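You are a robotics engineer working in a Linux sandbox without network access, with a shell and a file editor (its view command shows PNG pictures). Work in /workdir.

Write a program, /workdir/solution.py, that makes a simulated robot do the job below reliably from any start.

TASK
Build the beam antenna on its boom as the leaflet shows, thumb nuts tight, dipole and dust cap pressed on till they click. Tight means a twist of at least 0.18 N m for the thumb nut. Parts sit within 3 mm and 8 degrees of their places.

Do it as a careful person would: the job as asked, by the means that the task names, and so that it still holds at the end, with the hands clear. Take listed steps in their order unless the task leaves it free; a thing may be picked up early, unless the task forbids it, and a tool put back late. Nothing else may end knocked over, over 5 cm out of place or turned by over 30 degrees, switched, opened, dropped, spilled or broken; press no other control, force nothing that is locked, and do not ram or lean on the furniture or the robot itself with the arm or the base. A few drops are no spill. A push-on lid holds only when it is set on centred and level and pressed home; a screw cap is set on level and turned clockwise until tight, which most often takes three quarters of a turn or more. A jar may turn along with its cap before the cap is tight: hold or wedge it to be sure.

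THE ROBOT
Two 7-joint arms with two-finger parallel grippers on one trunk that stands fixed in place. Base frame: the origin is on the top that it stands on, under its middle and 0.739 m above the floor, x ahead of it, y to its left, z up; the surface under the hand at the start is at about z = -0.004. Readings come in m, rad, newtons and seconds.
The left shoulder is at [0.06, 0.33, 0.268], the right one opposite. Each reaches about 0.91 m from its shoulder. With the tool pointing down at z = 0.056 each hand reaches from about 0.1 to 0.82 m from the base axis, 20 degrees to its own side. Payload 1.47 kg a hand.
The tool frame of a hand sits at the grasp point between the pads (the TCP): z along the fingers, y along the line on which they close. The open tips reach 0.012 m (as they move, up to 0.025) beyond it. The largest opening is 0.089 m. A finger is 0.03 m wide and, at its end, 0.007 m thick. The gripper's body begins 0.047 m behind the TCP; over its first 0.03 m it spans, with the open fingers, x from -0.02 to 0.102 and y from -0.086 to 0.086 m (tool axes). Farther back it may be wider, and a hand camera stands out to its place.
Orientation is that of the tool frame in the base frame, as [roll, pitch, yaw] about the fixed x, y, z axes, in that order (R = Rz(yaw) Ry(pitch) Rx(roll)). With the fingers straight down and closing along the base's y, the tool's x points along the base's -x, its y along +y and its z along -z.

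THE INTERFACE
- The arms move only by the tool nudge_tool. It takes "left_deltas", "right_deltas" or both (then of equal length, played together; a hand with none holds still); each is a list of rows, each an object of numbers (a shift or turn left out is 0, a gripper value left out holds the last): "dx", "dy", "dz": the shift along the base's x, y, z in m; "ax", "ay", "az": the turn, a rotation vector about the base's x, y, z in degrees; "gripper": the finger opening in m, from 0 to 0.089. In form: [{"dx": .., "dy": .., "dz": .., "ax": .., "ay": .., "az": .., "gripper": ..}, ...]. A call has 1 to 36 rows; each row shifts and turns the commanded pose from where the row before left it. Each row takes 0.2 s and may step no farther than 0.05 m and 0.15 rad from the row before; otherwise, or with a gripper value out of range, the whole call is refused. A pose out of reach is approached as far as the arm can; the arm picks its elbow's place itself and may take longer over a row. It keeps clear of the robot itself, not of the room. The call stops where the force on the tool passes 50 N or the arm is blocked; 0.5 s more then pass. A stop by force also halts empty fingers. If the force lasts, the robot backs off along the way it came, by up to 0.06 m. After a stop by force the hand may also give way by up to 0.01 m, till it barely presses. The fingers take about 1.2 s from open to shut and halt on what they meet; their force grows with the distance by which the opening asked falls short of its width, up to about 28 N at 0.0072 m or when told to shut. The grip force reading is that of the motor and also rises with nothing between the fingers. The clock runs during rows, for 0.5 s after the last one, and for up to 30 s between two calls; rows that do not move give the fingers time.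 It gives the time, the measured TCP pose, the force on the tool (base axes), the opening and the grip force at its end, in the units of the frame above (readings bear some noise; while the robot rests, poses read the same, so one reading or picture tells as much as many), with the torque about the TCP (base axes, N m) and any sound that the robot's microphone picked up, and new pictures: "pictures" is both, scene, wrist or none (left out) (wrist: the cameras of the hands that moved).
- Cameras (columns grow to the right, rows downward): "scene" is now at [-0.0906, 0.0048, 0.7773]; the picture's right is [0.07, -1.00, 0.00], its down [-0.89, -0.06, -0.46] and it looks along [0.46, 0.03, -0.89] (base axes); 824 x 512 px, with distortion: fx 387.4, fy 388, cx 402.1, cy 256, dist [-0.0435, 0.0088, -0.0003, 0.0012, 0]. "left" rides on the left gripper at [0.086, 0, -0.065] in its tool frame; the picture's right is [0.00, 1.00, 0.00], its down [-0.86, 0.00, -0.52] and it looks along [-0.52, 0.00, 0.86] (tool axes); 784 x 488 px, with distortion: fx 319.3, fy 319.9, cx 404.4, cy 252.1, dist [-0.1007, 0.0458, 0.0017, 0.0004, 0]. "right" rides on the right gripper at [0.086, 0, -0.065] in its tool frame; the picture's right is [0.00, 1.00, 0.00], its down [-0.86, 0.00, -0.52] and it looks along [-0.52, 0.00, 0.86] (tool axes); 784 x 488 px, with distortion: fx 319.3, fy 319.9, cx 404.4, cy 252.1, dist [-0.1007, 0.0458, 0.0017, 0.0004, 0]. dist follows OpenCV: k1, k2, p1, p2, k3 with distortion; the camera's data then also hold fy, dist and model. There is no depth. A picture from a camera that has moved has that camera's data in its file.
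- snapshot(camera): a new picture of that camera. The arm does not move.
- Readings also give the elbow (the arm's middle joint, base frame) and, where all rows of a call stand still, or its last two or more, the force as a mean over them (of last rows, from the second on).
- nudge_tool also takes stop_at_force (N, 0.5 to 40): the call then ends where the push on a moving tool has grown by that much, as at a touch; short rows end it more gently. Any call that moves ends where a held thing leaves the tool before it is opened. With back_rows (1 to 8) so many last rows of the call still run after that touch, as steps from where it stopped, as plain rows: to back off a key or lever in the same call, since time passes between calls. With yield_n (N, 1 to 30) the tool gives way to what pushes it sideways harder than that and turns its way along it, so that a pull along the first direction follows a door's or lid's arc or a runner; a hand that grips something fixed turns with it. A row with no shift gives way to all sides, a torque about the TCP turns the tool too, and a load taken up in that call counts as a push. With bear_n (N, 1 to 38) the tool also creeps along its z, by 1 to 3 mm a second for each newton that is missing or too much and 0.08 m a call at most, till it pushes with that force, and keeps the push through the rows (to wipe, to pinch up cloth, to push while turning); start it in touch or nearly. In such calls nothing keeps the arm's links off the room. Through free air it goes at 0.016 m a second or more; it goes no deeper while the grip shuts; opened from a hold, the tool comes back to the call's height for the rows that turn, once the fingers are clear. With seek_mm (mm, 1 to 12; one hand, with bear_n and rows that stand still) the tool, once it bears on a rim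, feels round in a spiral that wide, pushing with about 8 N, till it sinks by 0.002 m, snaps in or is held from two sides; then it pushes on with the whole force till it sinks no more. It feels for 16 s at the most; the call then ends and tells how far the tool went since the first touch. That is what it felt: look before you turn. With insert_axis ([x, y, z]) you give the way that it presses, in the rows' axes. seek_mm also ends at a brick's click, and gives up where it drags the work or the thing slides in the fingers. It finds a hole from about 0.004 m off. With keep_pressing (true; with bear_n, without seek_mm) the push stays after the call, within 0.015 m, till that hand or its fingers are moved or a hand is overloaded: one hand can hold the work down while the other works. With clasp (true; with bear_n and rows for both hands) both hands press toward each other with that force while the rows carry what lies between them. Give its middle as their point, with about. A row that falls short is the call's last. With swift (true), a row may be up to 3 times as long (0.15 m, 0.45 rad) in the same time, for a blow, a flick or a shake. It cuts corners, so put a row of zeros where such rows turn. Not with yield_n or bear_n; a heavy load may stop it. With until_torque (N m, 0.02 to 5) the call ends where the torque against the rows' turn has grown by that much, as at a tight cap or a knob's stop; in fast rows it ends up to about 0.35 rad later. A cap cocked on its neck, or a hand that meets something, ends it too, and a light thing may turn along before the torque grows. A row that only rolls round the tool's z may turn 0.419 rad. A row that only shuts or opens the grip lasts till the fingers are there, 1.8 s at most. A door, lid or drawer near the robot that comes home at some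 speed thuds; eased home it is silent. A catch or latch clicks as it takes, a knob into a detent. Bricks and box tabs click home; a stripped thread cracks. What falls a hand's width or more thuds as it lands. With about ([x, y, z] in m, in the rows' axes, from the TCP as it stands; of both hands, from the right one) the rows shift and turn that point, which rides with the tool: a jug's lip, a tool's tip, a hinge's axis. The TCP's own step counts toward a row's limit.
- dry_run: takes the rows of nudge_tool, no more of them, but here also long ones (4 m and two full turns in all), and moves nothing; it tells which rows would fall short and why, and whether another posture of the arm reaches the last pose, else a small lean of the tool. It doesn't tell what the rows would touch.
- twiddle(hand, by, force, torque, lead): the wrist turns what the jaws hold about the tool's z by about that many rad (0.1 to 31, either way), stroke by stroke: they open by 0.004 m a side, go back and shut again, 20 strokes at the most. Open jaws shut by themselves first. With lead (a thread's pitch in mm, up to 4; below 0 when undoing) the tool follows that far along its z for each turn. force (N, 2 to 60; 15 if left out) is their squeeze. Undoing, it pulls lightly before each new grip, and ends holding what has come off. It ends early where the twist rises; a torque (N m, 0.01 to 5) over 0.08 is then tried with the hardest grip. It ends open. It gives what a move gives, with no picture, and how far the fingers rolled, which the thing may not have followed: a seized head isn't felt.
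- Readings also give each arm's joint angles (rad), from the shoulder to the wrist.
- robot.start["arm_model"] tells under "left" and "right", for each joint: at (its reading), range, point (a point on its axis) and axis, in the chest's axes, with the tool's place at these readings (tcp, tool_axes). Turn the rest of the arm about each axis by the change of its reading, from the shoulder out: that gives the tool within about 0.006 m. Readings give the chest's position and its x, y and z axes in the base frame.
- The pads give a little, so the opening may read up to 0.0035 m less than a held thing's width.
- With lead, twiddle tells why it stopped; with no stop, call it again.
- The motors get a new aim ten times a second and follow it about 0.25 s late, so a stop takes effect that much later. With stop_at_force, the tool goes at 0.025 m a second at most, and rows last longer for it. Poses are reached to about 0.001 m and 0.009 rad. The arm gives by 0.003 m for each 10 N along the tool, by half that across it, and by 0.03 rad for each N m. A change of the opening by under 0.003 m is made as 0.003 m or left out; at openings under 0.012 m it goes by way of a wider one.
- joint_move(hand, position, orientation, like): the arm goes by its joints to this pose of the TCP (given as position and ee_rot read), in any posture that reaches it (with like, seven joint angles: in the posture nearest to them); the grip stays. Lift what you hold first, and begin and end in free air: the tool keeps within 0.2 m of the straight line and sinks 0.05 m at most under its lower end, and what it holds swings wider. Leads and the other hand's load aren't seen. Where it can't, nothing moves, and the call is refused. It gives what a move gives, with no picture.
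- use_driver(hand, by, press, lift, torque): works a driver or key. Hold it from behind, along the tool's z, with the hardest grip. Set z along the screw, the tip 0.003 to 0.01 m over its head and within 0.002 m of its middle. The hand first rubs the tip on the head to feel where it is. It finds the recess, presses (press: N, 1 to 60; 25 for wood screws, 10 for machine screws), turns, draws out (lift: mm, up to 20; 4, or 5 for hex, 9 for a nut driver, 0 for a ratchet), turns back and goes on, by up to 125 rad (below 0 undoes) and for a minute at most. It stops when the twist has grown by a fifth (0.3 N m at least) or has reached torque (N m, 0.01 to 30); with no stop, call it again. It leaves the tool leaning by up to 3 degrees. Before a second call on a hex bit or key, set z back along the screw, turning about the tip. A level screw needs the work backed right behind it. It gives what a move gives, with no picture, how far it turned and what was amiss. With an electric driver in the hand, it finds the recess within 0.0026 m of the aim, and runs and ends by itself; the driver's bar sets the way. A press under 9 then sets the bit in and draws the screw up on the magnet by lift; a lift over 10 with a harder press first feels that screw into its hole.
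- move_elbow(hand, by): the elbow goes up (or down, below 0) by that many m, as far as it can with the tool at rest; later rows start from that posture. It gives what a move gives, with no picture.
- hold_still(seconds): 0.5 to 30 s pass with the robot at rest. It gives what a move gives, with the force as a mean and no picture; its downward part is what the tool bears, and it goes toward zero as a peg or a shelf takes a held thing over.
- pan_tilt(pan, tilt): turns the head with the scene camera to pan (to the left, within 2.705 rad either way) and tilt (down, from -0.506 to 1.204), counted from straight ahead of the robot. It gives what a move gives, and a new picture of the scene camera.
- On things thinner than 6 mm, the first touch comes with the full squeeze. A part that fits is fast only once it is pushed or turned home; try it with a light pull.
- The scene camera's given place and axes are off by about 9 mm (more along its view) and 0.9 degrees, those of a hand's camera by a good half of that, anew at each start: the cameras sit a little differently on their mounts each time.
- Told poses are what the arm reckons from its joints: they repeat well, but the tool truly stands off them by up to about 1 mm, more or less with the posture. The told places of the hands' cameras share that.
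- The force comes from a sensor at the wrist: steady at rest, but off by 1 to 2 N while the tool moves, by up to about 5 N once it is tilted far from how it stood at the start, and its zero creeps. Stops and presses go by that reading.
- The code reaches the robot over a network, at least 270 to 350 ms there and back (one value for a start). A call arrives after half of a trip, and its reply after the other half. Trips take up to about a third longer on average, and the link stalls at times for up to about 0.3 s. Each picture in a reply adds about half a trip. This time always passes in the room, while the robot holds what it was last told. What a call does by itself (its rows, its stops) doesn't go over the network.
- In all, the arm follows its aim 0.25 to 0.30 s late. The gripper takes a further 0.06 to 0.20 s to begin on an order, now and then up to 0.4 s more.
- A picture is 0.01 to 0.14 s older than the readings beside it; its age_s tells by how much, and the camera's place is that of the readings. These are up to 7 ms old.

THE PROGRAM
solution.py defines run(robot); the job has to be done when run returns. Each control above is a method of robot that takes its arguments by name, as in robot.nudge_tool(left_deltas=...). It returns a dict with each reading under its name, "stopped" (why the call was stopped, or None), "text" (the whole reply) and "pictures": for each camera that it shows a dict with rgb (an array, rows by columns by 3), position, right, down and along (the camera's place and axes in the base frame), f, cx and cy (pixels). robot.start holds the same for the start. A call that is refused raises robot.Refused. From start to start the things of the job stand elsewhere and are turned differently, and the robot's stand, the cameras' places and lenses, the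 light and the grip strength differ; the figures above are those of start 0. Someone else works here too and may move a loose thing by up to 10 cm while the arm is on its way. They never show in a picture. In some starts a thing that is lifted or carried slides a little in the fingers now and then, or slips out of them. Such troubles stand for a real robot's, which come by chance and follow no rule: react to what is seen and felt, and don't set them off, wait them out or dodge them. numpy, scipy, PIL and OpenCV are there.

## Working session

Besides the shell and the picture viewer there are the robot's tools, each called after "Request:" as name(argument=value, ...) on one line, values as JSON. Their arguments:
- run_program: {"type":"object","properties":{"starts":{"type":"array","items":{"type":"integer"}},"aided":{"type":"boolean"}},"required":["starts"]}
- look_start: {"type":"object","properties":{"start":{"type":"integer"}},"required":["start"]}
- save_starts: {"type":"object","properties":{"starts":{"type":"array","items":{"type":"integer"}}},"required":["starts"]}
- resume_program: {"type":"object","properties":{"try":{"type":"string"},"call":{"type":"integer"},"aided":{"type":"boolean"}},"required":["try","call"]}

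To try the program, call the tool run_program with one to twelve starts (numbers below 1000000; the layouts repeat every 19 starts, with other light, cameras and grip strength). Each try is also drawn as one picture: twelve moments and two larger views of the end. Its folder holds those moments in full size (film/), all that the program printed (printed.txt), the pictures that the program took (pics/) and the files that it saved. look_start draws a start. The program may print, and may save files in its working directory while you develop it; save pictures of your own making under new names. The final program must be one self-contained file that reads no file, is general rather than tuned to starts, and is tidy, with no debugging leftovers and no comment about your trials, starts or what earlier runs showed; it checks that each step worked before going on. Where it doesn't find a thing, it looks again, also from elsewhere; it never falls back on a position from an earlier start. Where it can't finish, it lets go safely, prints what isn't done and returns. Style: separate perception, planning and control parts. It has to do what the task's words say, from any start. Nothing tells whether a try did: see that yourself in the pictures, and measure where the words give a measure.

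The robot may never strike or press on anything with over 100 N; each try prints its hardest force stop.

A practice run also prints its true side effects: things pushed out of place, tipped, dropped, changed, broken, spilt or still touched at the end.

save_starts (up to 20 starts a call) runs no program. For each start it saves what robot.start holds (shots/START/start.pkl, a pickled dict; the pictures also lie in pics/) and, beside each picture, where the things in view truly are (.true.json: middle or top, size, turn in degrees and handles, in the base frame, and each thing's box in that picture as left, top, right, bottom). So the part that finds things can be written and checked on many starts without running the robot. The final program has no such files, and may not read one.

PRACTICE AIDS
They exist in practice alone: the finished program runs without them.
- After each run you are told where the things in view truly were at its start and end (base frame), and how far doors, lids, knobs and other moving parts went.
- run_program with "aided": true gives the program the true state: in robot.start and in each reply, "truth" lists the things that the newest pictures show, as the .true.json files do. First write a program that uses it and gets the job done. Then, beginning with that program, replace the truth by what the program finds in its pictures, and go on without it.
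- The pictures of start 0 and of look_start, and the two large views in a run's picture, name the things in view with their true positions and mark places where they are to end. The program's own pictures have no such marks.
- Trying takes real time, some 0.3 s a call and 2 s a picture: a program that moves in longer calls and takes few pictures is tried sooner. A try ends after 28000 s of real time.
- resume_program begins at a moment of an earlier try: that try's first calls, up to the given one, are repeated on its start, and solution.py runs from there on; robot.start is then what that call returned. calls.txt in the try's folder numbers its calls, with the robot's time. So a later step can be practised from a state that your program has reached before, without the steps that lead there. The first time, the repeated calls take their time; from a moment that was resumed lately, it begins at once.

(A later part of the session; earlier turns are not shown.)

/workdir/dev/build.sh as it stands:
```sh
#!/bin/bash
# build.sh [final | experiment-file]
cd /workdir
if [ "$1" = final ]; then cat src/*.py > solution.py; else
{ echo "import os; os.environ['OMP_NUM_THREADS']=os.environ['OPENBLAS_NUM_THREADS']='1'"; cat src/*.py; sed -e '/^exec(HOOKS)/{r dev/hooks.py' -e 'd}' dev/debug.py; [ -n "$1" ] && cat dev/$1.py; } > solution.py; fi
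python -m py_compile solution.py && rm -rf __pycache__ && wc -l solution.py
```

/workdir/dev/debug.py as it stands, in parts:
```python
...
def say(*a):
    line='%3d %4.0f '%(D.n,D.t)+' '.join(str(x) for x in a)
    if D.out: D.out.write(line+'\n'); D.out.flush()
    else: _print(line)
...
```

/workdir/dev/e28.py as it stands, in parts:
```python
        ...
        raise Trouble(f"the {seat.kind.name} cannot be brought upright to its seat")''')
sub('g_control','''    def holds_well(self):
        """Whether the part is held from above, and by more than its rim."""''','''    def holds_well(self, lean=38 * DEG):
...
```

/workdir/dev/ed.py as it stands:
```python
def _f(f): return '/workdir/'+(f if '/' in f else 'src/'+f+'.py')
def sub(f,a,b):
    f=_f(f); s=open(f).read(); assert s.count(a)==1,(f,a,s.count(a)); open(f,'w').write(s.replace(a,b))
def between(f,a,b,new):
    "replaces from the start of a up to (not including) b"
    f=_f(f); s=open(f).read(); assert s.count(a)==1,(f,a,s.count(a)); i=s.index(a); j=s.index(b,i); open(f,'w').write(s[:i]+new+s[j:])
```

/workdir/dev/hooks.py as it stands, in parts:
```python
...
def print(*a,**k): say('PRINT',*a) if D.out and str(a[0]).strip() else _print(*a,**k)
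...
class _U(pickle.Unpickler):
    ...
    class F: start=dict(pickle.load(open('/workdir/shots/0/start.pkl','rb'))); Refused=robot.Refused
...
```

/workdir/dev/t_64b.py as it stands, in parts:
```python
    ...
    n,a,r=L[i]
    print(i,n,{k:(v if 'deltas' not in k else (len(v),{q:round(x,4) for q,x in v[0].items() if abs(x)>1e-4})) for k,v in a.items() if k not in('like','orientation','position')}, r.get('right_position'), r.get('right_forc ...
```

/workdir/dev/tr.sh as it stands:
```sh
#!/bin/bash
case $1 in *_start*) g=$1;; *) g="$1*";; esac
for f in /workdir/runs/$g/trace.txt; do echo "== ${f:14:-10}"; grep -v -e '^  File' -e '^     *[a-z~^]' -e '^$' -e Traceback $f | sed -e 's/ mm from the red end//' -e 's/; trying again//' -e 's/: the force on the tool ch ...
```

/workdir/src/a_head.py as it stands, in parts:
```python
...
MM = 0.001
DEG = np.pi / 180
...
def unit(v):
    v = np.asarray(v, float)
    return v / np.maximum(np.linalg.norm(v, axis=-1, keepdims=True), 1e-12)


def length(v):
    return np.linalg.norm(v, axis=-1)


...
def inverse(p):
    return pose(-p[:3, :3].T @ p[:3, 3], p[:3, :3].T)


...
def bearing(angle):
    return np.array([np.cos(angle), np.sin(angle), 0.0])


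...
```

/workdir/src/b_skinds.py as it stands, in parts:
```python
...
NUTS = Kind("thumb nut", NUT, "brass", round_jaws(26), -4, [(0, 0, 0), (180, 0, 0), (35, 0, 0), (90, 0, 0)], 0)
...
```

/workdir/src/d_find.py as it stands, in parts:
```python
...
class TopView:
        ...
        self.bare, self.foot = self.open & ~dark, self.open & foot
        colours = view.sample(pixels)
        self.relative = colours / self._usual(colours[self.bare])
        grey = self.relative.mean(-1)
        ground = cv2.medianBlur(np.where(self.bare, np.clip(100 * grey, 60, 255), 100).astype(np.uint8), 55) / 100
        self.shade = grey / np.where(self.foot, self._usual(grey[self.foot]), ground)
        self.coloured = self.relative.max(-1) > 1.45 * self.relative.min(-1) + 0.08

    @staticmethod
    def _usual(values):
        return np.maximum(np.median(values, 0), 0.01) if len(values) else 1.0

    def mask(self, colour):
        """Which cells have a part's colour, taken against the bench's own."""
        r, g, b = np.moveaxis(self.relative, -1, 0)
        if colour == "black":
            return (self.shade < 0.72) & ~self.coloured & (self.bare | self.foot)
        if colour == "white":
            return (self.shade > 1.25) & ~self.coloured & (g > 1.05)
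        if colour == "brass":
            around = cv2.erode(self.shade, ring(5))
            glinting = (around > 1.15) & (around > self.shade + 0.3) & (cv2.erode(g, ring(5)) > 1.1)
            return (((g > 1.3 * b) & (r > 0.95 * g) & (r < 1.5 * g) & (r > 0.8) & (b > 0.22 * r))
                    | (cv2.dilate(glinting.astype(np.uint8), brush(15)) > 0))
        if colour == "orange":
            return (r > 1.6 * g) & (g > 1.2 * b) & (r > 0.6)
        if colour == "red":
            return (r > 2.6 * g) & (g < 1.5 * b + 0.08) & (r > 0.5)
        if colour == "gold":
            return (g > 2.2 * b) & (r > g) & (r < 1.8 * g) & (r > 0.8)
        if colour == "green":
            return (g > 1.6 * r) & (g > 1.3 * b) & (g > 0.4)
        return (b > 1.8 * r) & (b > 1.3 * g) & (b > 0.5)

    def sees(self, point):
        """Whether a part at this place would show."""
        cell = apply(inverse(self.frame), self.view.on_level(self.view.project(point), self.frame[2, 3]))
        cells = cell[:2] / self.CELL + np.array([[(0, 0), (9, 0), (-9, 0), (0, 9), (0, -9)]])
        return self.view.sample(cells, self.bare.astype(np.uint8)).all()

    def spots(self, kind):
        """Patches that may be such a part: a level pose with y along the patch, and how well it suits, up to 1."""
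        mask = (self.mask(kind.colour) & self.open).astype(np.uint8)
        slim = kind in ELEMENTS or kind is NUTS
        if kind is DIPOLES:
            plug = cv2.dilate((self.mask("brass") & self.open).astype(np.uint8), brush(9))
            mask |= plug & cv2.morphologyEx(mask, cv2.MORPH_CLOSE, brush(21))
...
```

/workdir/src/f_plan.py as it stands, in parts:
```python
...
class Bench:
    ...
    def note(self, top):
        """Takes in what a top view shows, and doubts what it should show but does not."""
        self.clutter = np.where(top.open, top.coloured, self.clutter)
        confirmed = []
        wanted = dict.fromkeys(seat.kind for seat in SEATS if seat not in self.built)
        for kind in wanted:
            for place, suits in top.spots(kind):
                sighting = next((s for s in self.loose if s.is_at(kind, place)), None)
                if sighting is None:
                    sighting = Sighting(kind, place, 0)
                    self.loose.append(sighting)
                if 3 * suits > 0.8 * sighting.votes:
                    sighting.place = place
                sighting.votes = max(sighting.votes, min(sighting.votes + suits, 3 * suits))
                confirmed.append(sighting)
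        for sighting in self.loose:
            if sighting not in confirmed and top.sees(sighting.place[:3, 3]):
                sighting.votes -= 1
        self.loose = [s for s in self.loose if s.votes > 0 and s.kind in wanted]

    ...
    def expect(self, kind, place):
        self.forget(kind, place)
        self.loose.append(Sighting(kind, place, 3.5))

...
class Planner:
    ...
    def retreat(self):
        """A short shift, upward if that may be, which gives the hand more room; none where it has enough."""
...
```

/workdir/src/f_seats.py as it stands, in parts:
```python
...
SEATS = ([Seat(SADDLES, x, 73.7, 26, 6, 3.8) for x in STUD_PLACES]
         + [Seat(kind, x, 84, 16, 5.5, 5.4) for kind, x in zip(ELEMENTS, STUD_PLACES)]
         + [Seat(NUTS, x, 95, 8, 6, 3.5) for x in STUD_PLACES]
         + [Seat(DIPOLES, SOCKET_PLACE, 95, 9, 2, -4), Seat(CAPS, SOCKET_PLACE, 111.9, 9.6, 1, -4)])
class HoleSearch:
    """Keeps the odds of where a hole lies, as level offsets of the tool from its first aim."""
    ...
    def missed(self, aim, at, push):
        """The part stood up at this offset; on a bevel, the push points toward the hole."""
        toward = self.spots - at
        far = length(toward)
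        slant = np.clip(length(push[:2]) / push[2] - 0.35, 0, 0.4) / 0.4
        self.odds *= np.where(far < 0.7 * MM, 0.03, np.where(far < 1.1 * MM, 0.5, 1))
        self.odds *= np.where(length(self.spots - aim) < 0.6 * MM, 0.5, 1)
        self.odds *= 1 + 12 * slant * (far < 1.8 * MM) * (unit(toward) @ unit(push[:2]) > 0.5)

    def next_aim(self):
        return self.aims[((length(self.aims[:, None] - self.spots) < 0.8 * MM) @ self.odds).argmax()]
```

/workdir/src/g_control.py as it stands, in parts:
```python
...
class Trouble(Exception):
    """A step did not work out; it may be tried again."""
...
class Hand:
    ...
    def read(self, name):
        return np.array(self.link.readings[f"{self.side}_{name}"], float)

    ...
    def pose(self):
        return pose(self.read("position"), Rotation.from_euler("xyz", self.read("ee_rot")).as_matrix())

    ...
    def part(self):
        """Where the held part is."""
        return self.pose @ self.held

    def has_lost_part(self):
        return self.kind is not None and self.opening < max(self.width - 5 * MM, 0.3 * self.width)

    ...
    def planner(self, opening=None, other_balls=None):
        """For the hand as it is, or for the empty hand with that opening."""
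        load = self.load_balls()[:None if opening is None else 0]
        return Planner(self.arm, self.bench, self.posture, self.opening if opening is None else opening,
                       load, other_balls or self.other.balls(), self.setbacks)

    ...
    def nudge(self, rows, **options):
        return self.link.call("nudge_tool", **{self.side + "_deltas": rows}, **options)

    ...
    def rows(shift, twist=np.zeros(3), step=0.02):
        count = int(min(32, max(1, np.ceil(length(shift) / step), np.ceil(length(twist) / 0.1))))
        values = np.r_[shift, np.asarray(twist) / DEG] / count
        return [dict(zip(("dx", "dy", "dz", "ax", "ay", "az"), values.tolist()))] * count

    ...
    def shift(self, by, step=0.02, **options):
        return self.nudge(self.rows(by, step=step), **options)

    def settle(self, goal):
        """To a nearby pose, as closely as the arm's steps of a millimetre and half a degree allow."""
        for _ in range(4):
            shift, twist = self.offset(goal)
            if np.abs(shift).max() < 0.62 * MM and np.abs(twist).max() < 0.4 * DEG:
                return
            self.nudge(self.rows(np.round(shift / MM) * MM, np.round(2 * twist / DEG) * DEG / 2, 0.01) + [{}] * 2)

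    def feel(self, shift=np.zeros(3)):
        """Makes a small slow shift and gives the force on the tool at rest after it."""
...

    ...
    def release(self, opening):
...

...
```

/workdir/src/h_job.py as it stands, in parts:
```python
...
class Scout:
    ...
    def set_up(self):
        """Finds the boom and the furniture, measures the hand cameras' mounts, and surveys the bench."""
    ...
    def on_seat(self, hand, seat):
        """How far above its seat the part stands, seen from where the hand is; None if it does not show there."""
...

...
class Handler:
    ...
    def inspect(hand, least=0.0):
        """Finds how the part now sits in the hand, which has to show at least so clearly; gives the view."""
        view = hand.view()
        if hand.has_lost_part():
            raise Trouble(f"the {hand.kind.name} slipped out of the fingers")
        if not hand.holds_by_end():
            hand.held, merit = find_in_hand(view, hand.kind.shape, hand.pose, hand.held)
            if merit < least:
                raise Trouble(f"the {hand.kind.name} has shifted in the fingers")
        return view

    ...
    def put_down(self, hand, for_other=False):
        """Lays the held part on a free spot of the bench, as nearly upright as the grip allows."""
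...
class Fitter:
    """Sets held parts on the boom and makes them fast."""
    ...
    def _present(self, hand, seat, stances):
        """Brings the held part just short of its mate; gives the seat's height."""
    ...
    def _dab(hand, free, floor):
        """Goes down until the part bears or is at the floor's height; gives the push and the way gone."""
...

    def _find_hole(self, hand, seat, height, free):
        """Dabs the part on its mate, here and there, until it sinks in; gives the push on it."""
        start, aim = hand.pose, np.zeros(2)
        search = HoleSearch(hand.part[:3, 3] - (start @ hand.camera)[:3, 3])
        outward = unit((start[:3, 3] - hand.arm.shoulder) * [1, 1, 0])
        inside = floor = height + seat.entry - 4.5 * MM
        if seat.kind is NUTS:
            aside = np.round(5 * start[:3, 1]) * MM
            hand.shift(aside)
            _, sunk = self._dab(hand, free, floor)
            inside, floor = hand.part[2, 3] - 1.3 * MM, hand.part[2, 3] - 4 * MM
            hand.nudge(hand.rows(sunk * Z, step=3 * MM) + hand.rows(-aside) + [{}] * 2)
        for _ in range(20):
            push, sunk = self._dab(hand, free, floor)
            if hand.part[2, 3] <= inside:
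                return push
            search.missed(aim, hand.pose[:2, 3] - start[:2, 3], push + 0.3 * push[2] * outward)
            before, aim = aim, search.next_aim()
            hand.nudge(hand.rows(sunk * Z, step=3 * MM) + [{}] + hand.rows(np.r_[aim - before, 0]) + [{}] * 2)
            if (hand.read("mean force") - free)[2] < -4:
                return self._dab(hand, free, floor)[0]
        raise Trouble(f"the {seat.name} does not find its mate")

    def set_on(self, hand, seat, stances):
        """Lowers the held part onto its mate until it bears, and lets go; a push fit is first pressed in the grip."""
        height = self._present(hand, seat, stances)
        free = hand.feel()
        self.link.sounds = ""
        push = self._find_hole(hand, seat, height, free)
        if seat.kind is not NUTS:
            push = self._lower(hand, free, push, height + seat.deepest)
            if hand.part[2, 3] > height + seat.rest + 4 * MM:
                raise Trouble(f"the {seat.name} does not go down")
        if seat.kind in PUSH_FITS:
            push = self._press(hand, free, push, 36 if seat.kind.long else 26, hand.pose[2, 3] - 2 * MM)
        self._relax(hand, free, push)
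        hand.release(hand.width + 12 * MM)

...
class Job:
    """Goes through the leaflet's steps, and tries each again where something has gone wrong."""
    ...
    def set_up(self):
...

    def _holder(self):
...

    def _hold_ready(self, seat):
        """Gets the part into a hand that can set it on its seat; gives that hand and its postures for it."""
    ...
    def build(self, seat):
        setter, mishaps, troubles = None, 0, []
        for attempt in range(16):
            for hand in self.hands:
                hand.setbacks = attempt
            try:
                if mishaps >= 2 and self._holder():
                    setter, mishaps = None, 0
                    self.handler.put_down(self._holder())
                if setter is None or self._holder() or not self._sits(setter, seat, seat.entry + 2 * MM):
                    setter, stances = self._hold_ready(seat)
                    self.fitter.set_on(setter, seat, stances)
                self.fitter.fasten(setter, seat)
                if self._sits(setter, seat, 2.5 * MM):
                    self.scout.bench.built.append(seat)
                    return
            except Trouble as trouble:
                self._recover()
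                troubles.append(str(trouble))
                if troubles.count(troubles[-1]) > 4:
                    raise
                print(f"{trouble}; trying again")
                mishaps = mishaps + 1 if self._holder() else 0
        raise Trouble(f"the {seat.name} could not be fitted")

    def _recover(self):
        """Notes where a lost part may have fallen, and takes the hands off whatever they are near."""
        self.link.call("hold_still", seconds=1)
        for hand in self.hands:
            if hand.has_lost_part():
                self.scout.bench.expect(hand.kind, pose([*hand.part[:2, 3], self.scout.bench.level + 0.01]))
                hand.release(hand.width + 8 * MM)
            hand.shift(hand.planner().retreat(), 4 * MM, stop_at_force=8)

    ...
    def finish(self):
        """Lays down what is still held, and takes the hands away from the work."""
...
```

```bash
cd /workdir/dev && python calls.py 028_start87 1144 1162; grep -n "def nut_shape" -A14 ../src/b_shapes.py; cat calls.py
```

```text
1144 snapshot
1145 nudge dx1.2 dy3.0 dz-10.1 ax0.1 ay0.1 az0.2 | [ 364.8 -231.7  123.2] F [-1.3, 0.6, 0.6] o25.1  
1146 nudge dz-1.0 az-0.5 | [ 365.7 -231.5  121.8] F [-0.99, 0.68, 0.57] o25.1  
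1147 nudge dx-1.0 dz1.0 az0.5 | [ 364.7 -232.   123.1] F [-0.96, 0.59, 0.42] o25.1  
1148 nudge  | [ 364.7 -232.   123. ] F [-0.93, 0.63, 0.43] o25.1  
1149 nudge dx-4.0 dy2.0 | [ 359.7 -230.2  123.3] F [-1.0, 0.7, 0.7] o25.1  
1150 nudge dz-2.0 | [ 360.1 -229.9  120.9] F [-1.0, 0.39, 0.83] o25.1  
1151 nudge dz-2.0 | [ 360.3 -230.3  120.9] F [-1.66, 1.64, 3.89] o25.1  
1152 nudge dz-2.0 | [ 360.6 -230.7  120.8] F [-2.2, 2.56, 6.7] o25.1  
1153 nudge dx4.0 dy-2.0 dz6.0 | [ 364.4 -232.1  122.5] F [-1.27, 0.52, 0.61] o25.1  
1154 nudge dz-2.0 | [ 364.  -233.2  120.5] F [-0.98, -1.23, -0.09] o25.1  
1155 nudge dz-2.0 | [ 364.  -233.1  120.5] F [-1.72, -2.4, 1.48] o25.1  
1156 nudge dz-2.0 | [ 364.  -233.1  120.4] F [-2.67, -0.97, 4.7] o25.1  
1157 nudge dx-1.0 dy-2.0 dz6.0 | [ 363.3 -233.6  123.2] F [-0.9, 0.46, 0.83] o25.1  
1158 nudge dz-2.0 | [ 363.6 -234.1  122.9] F [-1.69, 1.58, 4.19] o25.1  
1159 nudge dx1.0 dy2.0 dz2.0 | [ 364.8 -231.8  122.8] F [-1.11, 0.31, 0.55] o25.1  
1160 nudge dz-2.0 | [ 364.3 -232.7  121.7] F [-1.61, 0.38, 1.62] o25.1  
1161 nudge dz-2.0 | [ 364.2 -232.4  121.7] F [-1.52, 0.67, 5.27] o25.1  
1162 nudge dy1.0 dz4.0 | [ 364.  -232.2  122.8] F [-1.02, -2.4, 0.37] o25.1  
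206:def nut_shape():
207-    """A wheel with a collar below."""
208-    return Shape([(rod(-2.5 * Z, 7.1 * Z, 12.5, 48), "brass"), (rod(-6.8 * Z, -2.5 * Z, 6.4), "brass")],
209-                 [(7.1 * Z, Z, 12.4, "white"), (-2.5 * Z, -Z, 12.4, "white"),
210-                  (7.1 * Z, Z, 3.4, "black"), (-6.8 * Z, -Z, 3.4, "black")])
211-
212-
213-BOOM = boom_shape()
214-SADDLE = saddle_shape()
215-DIPOLE = dipole_shape()
216-NUT = nut_shape()
217-CAP = Shape([(rod(-6.8 * Z, 6.8 * Z, 10.35, 48), "orange")], [(-6.8 * Z, -Z, 7.5, "black")])
218-LEAFLET = Shape([(prism([(-96, 2), (-95, 1), (43, 264), (44, 263)], 0, (-210, 210)), "white")], spacing=8)
219-RACK_BLOCKS = [((-100, 100), (-60, 60), (0, 6)), ((57, 93), (-23, 23), (6, 20)),
220-               ((-100, 50), (39, 51), (6, 18)), ((-100, 50), (-51, -39), (6, 18))]
import sys
from replay import *
n,a,b=sys.argv[1],int(sys.argv[2]),int(sys.argv[3]); L=load(n)
for i in range(a,b+1):
    name,A,r=L[i]
    if isinstance(r,str): print(i,name,r[:80]); continue
    h=A.get('hand') or ('left' if 'left_deltas' in A else 'right' if 'right_deltas' in A else None)
    if h is None: print(i,name); continue
    d=A.get(h+'_deltas',[]); s={k:sum(x.get(k,0) for x in d) for k in('dx','dy','dz','ax','ay','az','gripper')}
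    s=' '.join('%s%.1f'%(k[:2],v*(1 if k[0]=='a' else 1000)) for k,v in s.items() if abs(v)>1e-9)
    print(i,name[:5],s,'|',(np.array(r[h+'_position'])*1000).round(1),'F',r.get(h+'_mean force',r[h+'_force']),'o%.1f'%(r[h+'_opening']*1000),(r.get('stopped') or '')[:30],r.get('heard') or '')
```

```bash
cd /workdir/dev && python calls.py 028_start87 1296 1314; W=150 ./tr.sh 028_start87 1296 1345
```

```text
1296 nudge dz-2.0 | [ 361.6 -232.4  123.4] F [0.23, 1.13, 1.06] o25.1  
1297 nudge dz-2.0 | [ 361.7 -232.4  123.4] F [-0.49, 4.13, 5.28] o25.1  
1298 nudge dx2.0 dy2.0 dz4.0 | [ 361.7 -232.3  123.4] F [0.32, -3.03, -1.64] o25.1  
1299 nudge dz-2.0 | [ 361.7 -232.3  123.4] F [-0.82, -1.9, 1.2] o25.1  
1300 nudge dz-2.0 | [ 361.7 -232.3  123.4] F [-2.07, -0.74, 4.35] o25.1  
1301 nudge dx-1.0 dy-3.0 dz4.0 | [ 361.8 -232.4  123.4] F [-2.23, 2.71, -0.43] o25.1  
1302 hold_still
1303 nudge dz40.0 | [ 361.5 -234.2  126.8] F [-2.5, 0.4, 3.2] o16.4 stopped in row 3 (left hand):  
1304 nudge  | [ 232.9 -547.5  312.1] F [0.37, -0.84, 0.34] o88.7  
1305 joint  | [214.5  -7.6 178.6] F [-1.5, 0.8, 0.2] o16.4  
1306 joint  | [214.6  92.5  78.8] F [-1.5, 0.8, -0.2] o16.4  
1307 nudge dx-0.2 dy-0.5 dz-43.8 ax0.1 ay-0.2 az-0.2 | [214.7  91.3  35.6] F [-1.6, 0.7, 0.2] o16.4  
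1308 nudge dx-0.3 dy0.7 dz-14.6 ax-0.3 ay0.3 az0.4 | [214.9  91.6  20.6] F [-1.7, 0.7, 0.2] o16.4  
1309 nudge gr36.0 | [214.9  91.6  20.6] F [-1.76, 0.67, 0.2] o36.3  
1310 nudge dx0.0 dy-0.0 dz50.0 | [214.5  91.7  70.8] F [-1.6, 0.6, 0.0] o36.3  
1311 nudge gr89.0 | [214.6  91.6  70.6] F [-1.62, 0.66, 0.0] o88.3  
1312 joint  | [224.5  99.9  79.6] F [-1.4, 0.7, 0.3] o88.3  
1313 hold_still
1314 snapshot
== 028_start87
1297 2876 miss [-1. -3.] [-0.3 -2.6] [1.6 1.8 5.2]
1300 2881 miss [ 1. -1.] [-0.3 -2.5] [-0.1 -2.8 4.2]
1303 2887 > {'stop_at_force': 8} z126.8 F [-2.5, 0.4, 3.2] stopped in row 3 (left hand) TOUCH
1304 2888 PRINT the thumb nut 356 does not find its mate
1304 2888 ## put_down left
1318 2920 EMPTY thumb nut [210.7 91.9 3.6 | 0.0 -0.0 92.4]
1338 2950 EMPTY thumb nut [20.4 -370.5 2.8 | -0.0 -0.0 -177.6]
1345 2958 REFUSED joint_move was refused: it found no way there; nothing moved
```

```bash
cd /workdir/dev && ls ../runs/028_start88/state* ../runs/028_start89/state* | tr '\n' ' '; grep -h "build thumb" ../runs/028_start88/trace.txt ../runs/028_start89/trace.txt; grep -c . ../runs/028_start88/calls.txt; sed -n '420,424p' ../runs/028_start88/calls.txt | cut -c1-150; grep -l revive *.py; 
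for f in ../runs/02[2-8]*/trace.txt; do awk '/## build/{n=/nut/} n&&/ miss /{m++} n&&/hole:/{gsub(/[\[\]]/," "); print $7, m+0; m=0} /does not find/{m=0}' $f; done | python -c "
import sys,numpy as np
a=np.loadtxt(sys.stdin); print(len(a)); print(np.histogram(a[:,0],np.arange(3,9.1,.5))); print(np.bincount(a[:,1].astype(int)))"; grep -h "does not show on its stud\|does not find its mate" ../runs/02[2-8]*/trace.txt | cut -c1-100
```

```text
../runs/028_start88/state136.pkl ../runs/028_start88/state180.pkl ../runs/028_start88/state222.pkl ../runs/028_start88/state261.pkl ../runs/028_start88/state300.pkl ../runs/028_start88/state343.pkl ../runs/028_start88/state385.pkl ../runs/028_start88/state448.pkl ../runs/028_start88/state505.pkl ../runs/028_start88/state56.pkl ../runs/028_start88/state561.pkl ../runs/028_start88/state97.pkl ../runs/028_start89/state141.pkl ../runs/028_start89/state183.pkl ../runs/028_start89/state250.pkl ../runs/028_start89/state290.pkl ../runs/028_start89/state332.pkl ../runs/028_start89/state374.pkl ../runs/028_start89/state416.pkl ../runs/028_start89/state482.pkl ../runs/028_start89/state541.pkl ../runs/028_start89/state57.pkl ../runs/028_start89/state596.pkl ../runs/028_start89/state656.pkl ../runs/028_start89/state719.pkl ../runs/028_start89/state98.pkl 385  616 ## build thumb nut 31 mm from the red end
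448  871 ## build thumb nut 186 mm from the red end
505 1107 ## build thumb nut 271 mm from the red end
561 1349 ## build thumb nut 356 mm from the red end
416  695 ## build thumb nut 31 mm from the red end
482  955 ## build thumb nut 186 mm from the red end
541 1207 ## build thumb nut 271 mm from the red end
596 1450 ## build thumb nut 356 mm from the red end
2673
420 678.7 s nudge_tool
421 680.2 s nudge_tool
422 682.1 s nudge_tool
423 683.5 s nudge_tool
424 685.0 s nudge_tool
hooks.py
replay.py
x3.py
123
(array([ 0,  0,  0,  2,  1,  9, 64, 41,  3,  1,  1,  0]), array([3. , 3.5, 4. , 4.5, 5. , 5.5, 6. , 6.5, 7. , 7.5, 8. , 8.5, 9. ]))
[113   3   1   1   1   1   0   0   0   1   0   1   1]
178  294 PRINT the saddle 186 mm from the red end does not find its mate; trying again
236  391 PRINT the saddle 186 mm from the red end does not find its mate; trying again
672 1097 PRINT the thumb nut 31 mm from the red end does not show on its stud; trying again
687 1184 PRINT the thumb nut 31 mm from the red end does not show on its stud; trying again
443  725 PRINT the thumb nut 31 mm from the red end does not show on its stud; trying again
1223 2753 PRINT the thumb nut 356 mm from the red end does not find its mate; trying again
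1304 2888 PRINT the thumb nut 356 mm from the red end does not find its mate; trying again
618 1440 PRINT the thumb nut 356 mm from the red end does not show on its stud; trying again
```

```bash
cd /workdir/dev && cat > x_thread.py <<'E'
def experiment(robot):
    job=Job(robot); job.set_up(); b=job.scout.bench; F=job.fitter
    for seat in SEATS[8:12]:
      try:
        hand,st=job._hold_ready(seat)
        height=F._present(hand,seat,st); free=hand.feel(); push=F._find_hole(hand,seat,height,free)
        def rep(t): say(t,'part',((hand.part[:3,3]-(hand.boom@seat.place)[:3,3])/MM).round(1),'F',(hand.read('mean force')-free).round(1),'T',hand.read('wrist_torque'),'o%.1f'%(hand.opening/MM))
        for angle in (0,4,8,15,30,45,45):
            if angle:
                hand.nudge(hand.rows(np.zeros(3),-angle*DEG*Z)+[{}]*2,about=(hand.part[:3,3]-hand.pose[:3,3]).tolist()); rep('turned %d'%angle)
            z=hand.pose[2,3]; caught=False
            for k in range(4):
                p=hand.feel(2*MM*Z)-free; rep('   lift')
                if p[2]<-3: caught=True; break
                if hand.pose[2,3]>z+1.0*MM: break
            if caught: say('CAUGHT',angle); hand.feel(-MM*Z); break
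            F._dab(hand,free,height); rep('   dab')
        hand.release(hand.width+12*MM); job.scout.on_seat(hand,seat); hand.shift(0.05*Z); b.built.append(seat)
      except Trouble as e: say('TROUBLE',e); job._recover()
    job.finish()
E
./build.sh x_thread
```

```text
2508 solution.py
```

Request:
run_program(starts=[88,89], aided=true)

```text
start 88: the program ran to its end; ended at 475 s after 300 calls; force stops 0; side effects: none; picture: runs/029_start88/film.png
truly, at the start (base frame, m): element saddle middle [0.257, -0.188, 0.008], turned -48.0 degrees; red element middle [0.291, 0.397, 0.019], turned -58.0 degrees; element saddle middle [0.64, -0.147, 0.008], turned 30.0 degrees; gold element middle [0.251, 0.462, 0.019], turned -58.0 degrees; element saddle middle [0.24, -0.048, 0.008], turned -7.0 degrees; green element middle [0.311, 0.365, 0.019], turned -58.0 degrees; element saddle middle [0.358, -0.487, 0.008], turned -32.0 degrees; blue element middle [0.271, 0.429, 0.019], turned -58.0 degrees; thumb nut middle [0.306, -0.348, 0.004], turned -175.0 degrees; thumb nut middle [0.238, -0.131, 0.004], turned 62.0 degrees; thumb nut middle [0.493, -0.068, 0.004], turned -101.0 degrees; thumb nut middle [0.454, -0.408, 0.004], turned 38.0 degrees; loop dipole middle [0.335, 0.325, 0.028], turned -58.0 degrees; dust cap middle [0.475, -0.451, 0.005], turned 16.0 degrees; antenna boom middle [0.377, 0.031, 0.045], turned -85.0 degrees; antenna leaflet middle [0.626, 0.142, 0.13], turned -85.0 degrees
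truly, at the end (base frame, m): element saddle middle [0.257, -0.188, 0.008], turned -48.0 degrees; red element middle [0.291, 0.397, 0.019], turned -58.0 degrees; element saddle middle [0.64, -0.147, 0.008], turned 30.0 degrees; gold element middle [0.251, 0.462, 0.019], turned -58.0 degrees; element saddle middle [0.24, -0.048, 0.008], turned -7.0 degrees; green element middle [0.311, 0.365, 0.019], turned -58.0 degrees; element saddle middle [0.358, -0.487, 0.008], turned -32.0 degrees; blue element middle [0.271, 0.429, 0.019], turned -58.0 degrees; thumb nut middle [0.384, -0.047, 0.098], turned 121.0 degrees; thumb nut middle [0.362, 0.192, 0.098], turned 112.0 degrees; thumb nut middle [0.376, 0.038, 0.098], turned -97.0 degrees; thumb nut middle [0.392, -0.131, 0.098], turned 25.0 degrees; loop dipole middle [0.335, 0.325, 0.028], turned -58.0 degrees; dust cap middle [0.475, -0.451, 0.005], turned 16.0 degrees; plan key middle [0.258, 0.554, 0.028], turned -85.0 degrees; steward radio middle [0.223, -0.716, 0.076], turned -82.0 degrees

start 89: the program ran to its end; ended at 482 s after 298 calls; force stops 0; side effects: none; picture: runs/029_start89/film.png
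truly, at the start (base frame, m): element saddle middle [0.547, -0.252, 0.003], turned -168.0 degrees; red element middle [0.445, 0.477, 0.014], turned -98.0 degrees; element saddle middle [0.199, -0.214, 0.003], turned -161.0 degrees; gold element middle [0.455, 0.552, 0.014], turned -98.0 degrees; element saddle middle [0.218, 0.062, 0.003], turned -15.0 degrees; green element middle [0.44, 0.439, 0.014], turned -98.0 degrees; element saddle middle [0.291, -0.365, 0.003], turned -5.0 degrees; blue element middle [0.45, 0.515, 0.014], turned -98.0 degrees; thumb nut middle [0.422, 0.112, -0.001], turned 4.0 degrees; thumb nut middle [0.36, -0.393, -0.001], turned -175.0 degrees; thumb nut middle [0.504, -0.17, -0.001], turned -88.0 degrees; thumb nut middle [0.608, -0.301, -0.001], turned -156.0 degrees; loop dipole middle [0.434, 0.394, 0.023], turned -98.0 degrees; dust cap middle [0.195, -0.162, 0.0], turned 171.0 degrees; antenna leaflet middle [0.551, 0.125, 0.125], turned -87.0 degrees; antenna boom middle [0.324, 0.12, 0.04], turned -87.0 degrees
truly, at the end (base frame, m): element saddle middle [0.547, -0.252, 0.003], turned -168.0 degrees; red element middle [0.445, 0.477, 0.014], turned -98.0 degrees; element saddle middle [0.199, -0.214, 0.003], turned -161.0 degrees; gold element middle [0.455, 0.552, 0.014], turned -98.0 degrees; element saddle middle [0.218, 0.062, 0.003], turned -15.0 degrees; green element middle [0.44, 0.439, 0.014], turned -98.0 degrees; element saddle middle [0.291, -0.365, 0.003], turned -5.0 degrees; blue element middle [0.45, 0.515, 0.014], turned -98.0 degrees; thumb nut middle [0.317, 0.282, 0.093], turned -25.0 degrees; thumb nut middle [0.327, 0.042, 0.093], turned -143.0 degrees; thumb nut middle [0.323, 0.127, 0.093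], turned -42.0 degrees; thumb nut middle [0.331, -0.043, 0.093], turned -109.0 degrees; loop dipole middle [0.434, 0.394, 0.023], turned -98.0 degrees; dust cap middle [0.195, -0.162, 0.0], turned 171.0 degrees; steward radio middle [0.245, -0.615, 0.071], turned -89.0 degrees; steward radio middle [0.355, -0.609, 0.071], turned -85.0 degrees
```

```bash
cd /workdir && W=120 dev/tr.sh 029 57 | grep -v -e identify -e inspect | sed 's/ T \[[^]]*\]//' | head -120
```

```text
== 029_start88
 62 104 take right grip(w26 lean0 c0.5) slant 0 spare 16
 92 152 hole: part [-0.1 -0.4 6. ] seen [ 0.4 -0.5 -0. ] cam [-0.3 1. -0. ] F [-1.1 -2.1 4.2]
 93 154 lift part [-0.4 0. 6. ] F [-0.6 -1. 2.8] o25.8
 94 155 lift part [-0.4 0.1 6. ] F [ 0.6 1. -1.3] o25.8
 95 156 lift part [-0.3 0.2 9.6] F [ 0.1 0.2 -0.5] o25.8
 98 161 dab part [-0.3 0.5 6.1] F [-0.8 -1.6 3.8] o25.8
 99 162 turned 4 part [-0.3 0.4 6.1] F [-0.8 -1.8 3.8] o25.8
100 164 lift part [-0.3 0.4 6.1] F [-0.2 -0.8 2.7] o25.8
101 165 lift part [-0.6 0.1 7.5] F [ 0.1 0.2 -0.1] o25.8
104 170 dab part [-0.3 0.5 6.1] F [-1.8 -3.3 7.2] o25.8
105 171 turned 8 part [-0.2 0.5 6.1] F [-2. -3.3 7. ] o25.8
106 173 lift part [-0.2 0.5 6.1] F [-1.5 -2.4 5.4] o25.8
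107 174 lift part [-0.2 0.5 6.1] F [-0.5 -0.6 2.5] o25.8
108 176 lift part [-0.1 0. 7.7] F [ 0.1 0.2 -0.3] o25.8
110 179 dab part [-0.3 0.4 6.2] F [-0.5 -1.1 3.6] o25.8
111 181 turned 15 part [-0.5 0.2 6.2] F [-0.7 -1.9 4. ] o25.8
112 182 lift part [-0.5 0.1 6.2] F [-0.1 -0.9 2.7] o25.8
113 184 lift part [-0.5 0.1 6.2] F [ 1. 1.1 -1.3] o25.8
114 185 lift part [-0.5 0.1 6.2] F [ 1.6 2.4 -5.6] o25.8
114 185 CAUGHT 15
118 190 on_seat 6.3 err [0.3 0.6 0.4] yaw 112.0 tilt 0
126 202 take right grip(w26 lean0 c0.5) slant 0 spare 16
157 250 hole: part [-0.1 -0.4 6.4] seen [-0.2 -0. 0. ] cam [ 1. -0. -0.] F [-2.4 -1.6 4.6]
158 252 lift part [-0.4 0. 6.4] F [-1.5 -0.7 2.8] o25.1
159 253 lift part [-0.4 0. 6.4] F [ 0.3 1. -1.8] o25.1
160 254 lift part [-0. 0.3 9.8] F [ 0.1 0.2 -0.9] o25.1
163 259 dab part [-0. 0.6 6.5] F [-1.4 -1.6 4.8] o25.1
164 260 turned 4 part [-0. 0.5 6.5] F [-1. 0.1 4. ] o25.1
165 262 lift part [0.1 0.6 6.5] F [-0.8 -0.8 3. ] o25.1
166 263 lift part [-0.3 -0.1 8. ] F [-0.1 -0. -0.2] o25.1
168 266 dab part [-0.2 -0.1 6.2] F [-0.8 -0.9 4.5] o25.1
169 268 turned 8 part [-0.1 -0. 6.2] F [-1.2 -1.1 4.7] o25.1
170 269 lift part [-0.1 0.1 6.2] F [-0.6 -0.4 2.9] o25.1
171 271 lift part [-0.3 0.1 8.1] F [-0.2 -0.1 -0.2] o25.1
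173 274 dab part [0.2 0.3 6.4] F [-1.1 -1.1 4.8] o25.1
174 276 turned 15 part [-0.1 0.1 6.3] F [-1.1 -1.4 4.8] o25.1
175 277 lift part [-0.2 0.1 6.4] F [0.2 0.2 0.9] o25.1
176 278 lift part [-0.2 0.1 6.4] F [ 1.3 1.6 -4.2] o25.1
176 278 CAUGHT 15
180 283 on_seat 6.2 err [0.6 0.2 0.3] yaw -97.0 tilt 0
188 301 take right grip(w26 lean0 c0.5) slant 0 spare 16
216 347 hole: part [-0.1 -0.2 6.4] seen [-0.2 -0.1 0. ] cam [-0.7 -0.7 0. ] F [-2. -2.5 4.6]
217 348 lift part [-0.3 0.1 6.4] F [-0.1 -0.6 0.6] o25.5
218 350 lift part [-0.2 0.2 8.5] F [ 0.7 0.5 -1.6] o25.5
220 353 dab part [-0.1 0.4 6.2] F [-1. -0.9 4.6] o25.5
221 354 turned 4 part [0. 0.4 6.2] F [-1.6 -1.5 5.1] o25.5
222 356 lift part [-0.1 0.4 6.2] F [-0.1 -0. 1.2] o25.5
223 357 lift part [-0.1 0.4 8.4] F [-0.2 -0.2 0. ] o25.5
225 360 dab part [0.2 0.5 6.5] F [-1.6 -1.4 5.2] o25.5
226 362 turned 8 part [0.3 0.5 6.5] F [-1.6 -1.5 5.2] o25.5
227 363 lift part [0.2 0.4 6.5] F [ 0.1 -0.1 1. ] o25.5
228 365 lift part [0.1 0.3 8.3] F [-0.1 -0. -0. ] o25.5
230 368 dab part [-0.1 0.4 6.2] F [-1.5 -1.5 4.9] o25.5
231 370 turned 15 part [-0.4 0.1 6.2] F [-1.5 -1.7 4.9] o25.5
232 371 lift part [-0.4 0.1 6.2] F [ 0.2 -0.2 0.8] o25.5
233 373 lift part [-0.3 0.1 6.2] F [ 1.8 1.2 -4.5] o25.5
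233 373 CAUGHT 15
237 377 on_seat 6.0 err [0.4 0.6 0.1] yaw 121.0 tilt 0
245 389 take right grip(w26 lean15 c3.1) slant 15 spare 16
276 439 hole: part [ 0.1 -0.3 6.8] seen [ 0. -0. 0.] cam [-0.8 -0.5 0.3] F [-3.8 -1.7 7.9]
277 440 lift part [-0.2 -0.1 6.7] F [-2.8 -1.3 5.5] o25.1
278 442 lift part [-0.2 -0.1 6.7] F [-0.4 -0.2 0.8] o25.1
279 443 lift part [-0.6 0.1 8.4] F [ 0.5 0.2 -1.2] o25.1
281 446 dab part [0.1 0.3 6.5] F [-1.5 -0.6 4.3] o25.1
282 447 turned 4 part [0.2 0.4 6.5] F [-2.8 -1.3 5. ] o25.1
283 449 lift part [0.1 0.4 6.5] F [-0.4 -0.3 0.7] o25.1
284 450 lift part [-0.1 0.4 9. ] F [ 0. -0.1 0.1] o25.1
286 453 dab part [0.1 0.5 6.4] F [-1.4 -0.6 4.3] o25.1
287 455 turned 8 part [0.1 0.5 6.4] F [-2.3 -1.2 5.6] o25.1
288 456 lift part [0.1 0.5 6.4] F [ 0. -0.1 1. ] o25.1
289 458 lift part [0. 0.2 8.7] F [ 0.1 -0. 0.1] o25.1
291 461 dab part [0.2 0.6 6.5] F [-1.1 -0.5 4. ] o25.1
292 463 turned 15 part [-0.1 0.3 6.4] F [-0.7 -0. 3.2] o25.1
293 464 lift part [-0.1 0.3 6.4] F [0.3 0.2 0.9] o25.1
294 466 lift part [-0.1 0.4 6.4] F [ 2.3 0.4 -4.7] o25.1
294 466 CAUGHT 15
298 471 on_seat 6.1 err [ 0.3 -0.1 0.2] yaw 25.0 tilt 0
300 475 END cpu 22
== 029_start89
 66 108 take left grip(w26 lean0 c0.5) slant 0 spare 16
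 94 157 hole: part [ 0.1 -0.2 5.8] seen [-0. 0.2 -0.1] cam [ 0.3 -1. 0. ] F [-2.6 -3.6 5.7]
 95 158 lift part [-0.2 0. 5.8] F [ 0.2 -4.2 0.5] o25.2
 96 160 lift part [-0.3 0.4 7.8] F [ 1.6 -3.6 -2. ] o25.2
 98 163 dab part [0.3 0.2 6.1] F [-2. 0.2 5. ] o25.2
 99 164 turned 4 part [0.4 0.2 6.2] F [-3. -1.7 5.4] o25.2
100 166 lift part [0.3 0.3 6.2] F [-0.4 0. 0.9] o25.2
101 168 lift part [0.1 0.3 8.3] F [-0. 0.2 -0.1] o25.2
103 171 dab part [0.4 0. 6.1] F [-2. 0.4 5.3] o25.2
104 172 turned 8 part [0.3 0.2 6. ] F [-2.7 -2.4 5.4] o25.2
105 174 lift part [0.3 0.3 6. ] F [-0.1 0.1 0.8] o25.2
106 176 lift part [ 0.1 -0. 7.9] F [-0.1 0.1 -0.1] o25.2
108 179 dab part [ 0.2 -0. 6. ] F [-2.6 -0.9 5.7] o25.2
109 180 turned 15 part [-0. -0.2 5.8] F [-2.5 -3.2 5.3] o25.2
110 182 lift part [-0. -0.2 5.8] F [ 0.3 -4.5 0.3] o25.2
111 184 lift part [-0. -0.2 5.9] F [ 3.1 -5.1 -4.8] o25.2
111 184 CAUGHT 15
115 188 on_seat 6.2 err [0.5 0.4 0.4] yaw -25.0 tilt 0
124 205 take right grip(w26 lean0 c0.5) slant 0 spare 16
156 258 hole: part [-0.7 -0.2 6.2] seen [-0.1 0. -0. ] cam [-1. -0. 0.] F [-4.4 -2.9 4.2]
157 259 lift part [-0.2 0.7 6.2] F [-3.4 -1. 0.8] o25.2
158 260 lift part [0. 0.6 7.9] F [-2.4 0.4 -1.8] o25.2
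160 264 dab part [0.2 0.8 6.3] F [-4.4 -2.3 3.8] o25.2
161 265 turned 4 part [0.3 0.9 6.3] F [-4.6 -2.5 3.8] o25.2
162 267 lift part [0.3 0.8 6.4] F [-3.6 -0.3 0.5] o25.2
163 268 lift part [0.3 0.8 7.3] F [-3.3 -0.1 -0.5] o25.2
164 270 lift part [ 0.7 0.2 10. ] F [-0.4 0.2 -0.2] o25.2
167 274 dab part [0.2 0.7 6.5] F [-3. -1.5 3.8] o25.2
168 276 turned 8 part [0.1 0.8 6.5] F [-3. -1.5 4. ] o25.2
169 278 lift part [0.1 0.7 6.5] F [-2. -0.5 2.7] o25.2
170 279 lift part [0.3 0.5 8.1] F [-0.6 0.5 -0.1] o25.2
172 282 dab part [0.5 0.9 6.4] F [-1.4 -1.1 4.2] o25.2
173 284 turned 15 part [0.2 0.7 6.3] F [-2.7 -2.4 4.8] o25.2
174 286 lift part [0.2 0.7 6.3] F [-2.3 -0.8 1.5] o25.2
175 287 lift part [0.2 0.7 6.3] F [-2.2 1.1 -3.1] o25.2
175 287 CAUGHT 15
179 291 on_seat 6.0 err [-0. 0.2 0. ] yaw -42.0 tilt 0
187 305 take right grip(w26 lean0 c0.5) slant 0 spare 16
214 350 hole: part [ 0.4 -0.7 6.1] seen [-0.9 0.3 -0. ] cam [ 1. -0.3 0. ] F [-1.4 -4.8 5.9]
215 352 lift part [-0.7 -0.4 6.1] F [-0.1 -2.9 1.8] o25.2
```

```bash
cd /workdir/dev && cat > e29.py <<'E'
from ed import *
between('h_job','''    def _find_hole(self''','''    def set_on(self''','''    @staticmethod
    def _held_back(hand, free, way):
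        """Goes up by the way, unless a light pull shows that the part has caught; gives whether it has."""
        return any((hand.feel(2 * MM * Z) - free)[2] < -3.2 for _ in range(round(way / (2 * MM))))

    def _find_hole(self, hand, seat, height, free):
        """Dabs the part on its mate, here and there, until it sinks in; gives the push on it.

        A nut is turned a little at each dab, and counts as in only once its thread has caught.
        """
        start, aim, threaded = hand.pose, np.zeros(2), seat.kind is NUTS
        search = HoleSearch(hand.part[:3, 3] - (start @ hand.camera)[:3, 3])
        outward = unit((start[:3, 3] - hand.arm.shoulder) * [1, 1, 0])
        floor = height + seat.entry - (8 if threaded else 4.5) * MM
        for _ in range(20):
            push, sunk = self._dab(hand, free, floor)
            if hand.part[2, 3] <= floor and not threaded:
                return push
            at = hand.pose[:2, 3] - start[:2, 3]
            if threaded:
                hand.spin_part(-22 * DEG)
            if self._held_back(hand, free, sunk):
                return self._dab(hand, free, floor)[0]
            if threaded:
                hand.spin_part(22 * DEG)
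            search.missed(aim, at, push + 0.3 * push[2] * outward)
            before, aim = aim, search.next_aim()
            hand.feel(np.r_[aim - before, 0])
        raise Trouble(f"the {seat.name} does not find its mate")

''')
sub('g_control','''    def settle(self, goal):''','''    def spin_part(self, angle):
        """Turns the held part about its own upright axis."""
        self.nudge(self.rows(np.zeros(3), angle * Z), about=(self.part - self.pose)[:3, 3].tolist())

    def settle(self, goal):''')
sub('f_seats','length(push[:2]) / push[2]','length(push[:2]) / max(push[2], 1)')
sub('h_job','''            if hand.has_lost_part():
                self.scout.bench.expect(hand.kind, pose([*hand.part[:2, 3], self.scout.bench.level + 0.01]))
                hand.release(hand.width + 8 * MM)
            hand.shift(hand.planner().retreat(), 4 * MM, stop_at_force=8)
''','''            self._note_loss(hand)
            hand.shift(hand.planner().retreat(), 4 * MM, stop_at_force=8)
            self._note_loss(hand)
''')
sub('h_job','''    def _recover(self):
        """Notes where a lost part may have fallen, and takes the hands off whatever they are near."""
''','''    def _note_loss(self, hand):
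        """If the hand has lost its part, notes where that may have fallen."""
        if hand.has_lost_part():
            self.scout.bench.expect(hand.kind, pose([*hand.part[:2, 3], self.scout.bench.level + 0.01]))
            hand.release(hand.width + 8 * MM)

    def _recover(self):
        """Takes the hands off whatever they are near."""
''')
sub('h_job','''                    setter, mishaps = None, 0
                    self.handler.put_down(self._holder())
''','''                    mishaps = 0
                    self.handler.put_down(self._holder())
                    setter = None
''')
sub('f_plan','''            for place, suits in top.spots(kind):
                sighting =''','''            for place, suits in top.spots(kind):
                if length((place[:3, 3] - self.shoulders)[:, :2]).min() < 68 * MM:
                    continue
                sighting =''')
E
python e29.py; cat ../src/d_find.py | sed -n '1,110p'
```

```text
def brush(size):
    return cv2.getStructuringElement(cv2.MORPH_ELLIPSE, (size, size))


def ring(radius):
    return cv2.circle(np.zeros((2 * radius + 1,) * 2, np.uint8), (radius, radius), radius, 1)


class TopView:
    """A view redrawn from straight above, with only what lies in the open."""

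    CELL = 1.5 * MM

    def __init__(self, view, bench):
        self.view, self.level = view, bench.level
        self.frame = bench.frame @ pose([bench.X_RANGE[0], bench.Y_RANGE[0], 12 * MM])
        x, y = np.meshgrid(*[np.arange(0, high - low, self.CELL) for low, high in (bench.X_RANGE, bench.Y_RANGE)])
        points = apply(self.frame, np.stack([x, y, 0 * x], -1))
        pixels = view.project(points)
        steep = unit(view.eye - points)[..., 2] > 0.42
        furniture, dark, foot = [view.sample(pixels, mask) > 0 for mask in bench.masks(view)]
        self.open = view.shows(pixels) & steep & ~furniture
        self.bare, self.foot = self.open & ~dark, self.open & foot
        colours = view.sample(pixels)
        self.relative = colours / self._usual(colours[self.bare])
        grey = self.relative.mean(-1)
        ground = cv2.medianBlur(np.where(self.bare, np.clip(100 * grey, 60, 255), 100).astype(np.uint8), 55) / 100
        self.shade = grey / np.where(self.foot, self._usual(grey[self.foot]), ground)
        self.coloured = self.relative.max(-1) > 1.45 * self.relative.min(-1) + 0.08

    @staticmethod
    def _usual(values):
        return np.maximum(np.median(values, 0), 0.01) if len(values) else 1.0

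    def mask(self, colour):
        """Which cells have a part's colour, taken against the bench's own."""
        r, g, b = np.moveaxis(self.relative, -1, 0)
        if colour == "black":
            return (self.shade < 0.72) & ~self.coloured & (self.bare | self.foot)
        if colour == "white":
            return (self.shade > 1.25) & ~self.coloured & (g > 1.05)
        if colour == "brass":
            around = cv2.erode(self.shade, ring(5))
            glinting = (around > 1.15) & (around > self.shade + 0.3) & (cv2.erode(g, ring(5)) > 1.1)
            return (((g > 1.3 * b) & (r > 0.95 * g) & (r < 1.5 * g) & (r > 0.8) & (b > 0.22 * r))
                    | (cv2.dilate(glinting.astype(np.uint8), brush(15)) > 0))
        if colour == "orange":
            return (r > 1.6 * g) & (g > 1.2 * b) & (r > 0.6)
        if colour == "red":
            return (r > 2.6 * g) & (g < 1.5 * b + 0.08) & (r > 0.5)
        if colour == "gold":
            return (g > 2.2 * b) & (r > g) & (r < 1.8 * g) & (r > 0.8)
        if colour == "green":
            return (g > 1.6 * r) & (g > 1.3 * b) & (g > 0.4)
        return (b > 1.8 * r) & (b > 1.3 * g) & (b > 0.5)

    def sees(self, point):
        """Whether a part at this place would show."""
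        cell = apply(inverse(self.frame), self.view.on_level(self.view.project(point), self.frame[2, 3]))
        cells = cell[:2] / self.CELL + np.array([[(0, 0), (9, 0), (-9, 0), (0, 9), (0, -9)]])
        return self.view.sample(cells, self.bare.astype(np.uint8)).all()

    def spots(self, kind):
        """Patches that may be such a part: a level pose with y along the patch, and how well it suits, up to 1."""
        mask = (self.mask(kind.colour) & self.open).astype(np.uint8)
        slim = kind in ELEMENTS or kind is NUTS
        if kind is DIPOLES:
            plug = cv2.dilate((self.mask("brass") & self.open).astype(np.uint8), brush(9))
            mask |= plug & cv2.morphologyEx(mask, cv2.MORPH_CLOSE, brush(21))
        else:
            mask = cv2.morphologyEx(mask, cv2.MORPH_CLOSE, brush(13 if kind is CAPS else 7))
        solid = cv2.morphologyEx(mask, cv2.MORPH_OPEN, brush(3 if slim else 9))
        size = np.sort(np.ptp(kind.shape.pieces[0], axis=0))
        usual = 1.25 * size[1] * size[2] / self.CELL ** 2
        count, _, stats, middles = cv2.connectedComponentsWithStats(solid)
        found = []
        for share, middle in zip(stats[1:, cv2.CC_STAT_AREA] / usual, middles[1:]):
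            if not 0.2 < share < 3:
                continue
            angle, suits = self._longest_line(mask, middle) if kind.long else (0, self._plain_around(middle))
            suits = suits ** 3 * min(1.0, 1.5 * share, 1.7 / share) ** 2
            if middle[0] > mask.shape[1] - 0.07 / self.CELL:
                suits *= 0.2
            if suits > 0.03:
                place = self.frame @ pose([*middle * self.CELL, 0], turn((angle - np.pi / 2) * Z))
                place[:3, 3] = self.view.on_level(self.view.project(place[:3, 3]), self.level + (24 if kind.long else 10) * MM)
                found.append((place, suits))
        return found

    def _plain_around(self, middle):
        cells = middle + rod(np.zeros(3), Z, 0.025 / self.CELL)[None, :24, :2]
        return 1 - 0.6 * min(1.0, 2 * self.view.sample(cells, (self.coloured & self.open).astype(np.float32)).mean())

    def _longest_line(self, mask, middle):
        angles = np.arange(0, np.pi, 2 * DEG)
        steps = np.arange(-0.07, 0.07, self.CELL) / self.CELL
        lines = middle + steps[:, None] * np.c_[np.cos(angles), np.sin(angles)][:, None]
        filled = self.view.sample(lines, cv2.dilate(mask, brush(13)).astype(np.float32)).mean(1)
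        smooth = sum((9 - abs(k)) * np.roll(filled, k) for k in range(-8, 9))
        return angles[smooth.argmax()], filled.max()


def meeting_point(views, points, near):
    """Where the lines of sight to the points come closest to each other."""
    normal, push = 0.003 * np.eye(3), 0.003 * near
    for view, point in zip(views, points):
        sight = unit(point - view.eye)
        across = np.eye(3) - np.outer(sight, sight)
```

```bash
cd /workdir/dev && python - <<'E'
from ed import *
sub('h_job','if self._held_back(hand, free, sunk):','if self._held_back(hand, free, max(sunk, 6 * MM)):')
E
cat > x_thread.py <<'E'
def experiment(robot):
    job=Job(robot); job.set_up(); b=job.scout.bench; F=job.fitter
    rng=np.random.default_rng(int(abs(b.boom[1,3])*1e5)); present=Fitter._present
    def off(self,hand,seat,st):
        r=present(self,hand,seat,st); e=np.r_[rng.uniform(1.5,3)*bearing(rng.uniform(0,7))[:2],rng.uniform(-2.5,2.5)]*MM
        say('ERR',(e/MM).round(1)); part=hand.part; hand.shift(e); hand.held=inverse(hand.pose)@part; return r
    Fitter._present=off
    for seat in SEATS[:2]+SEATS[8:12]:
      try:
        hand,st=job._hold_ready(seat); F.set_on(hand,seat,st)
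        job.scout.on_seat(hand,seat); hand.shift(0.05*Z); b.built.append(seat)
      except Trouble as e: say('TROUBLE',e); job._recover(); job.finish()
    job.finish()
E
./build.sh x_thread
```

```text
2520 solution.py
```

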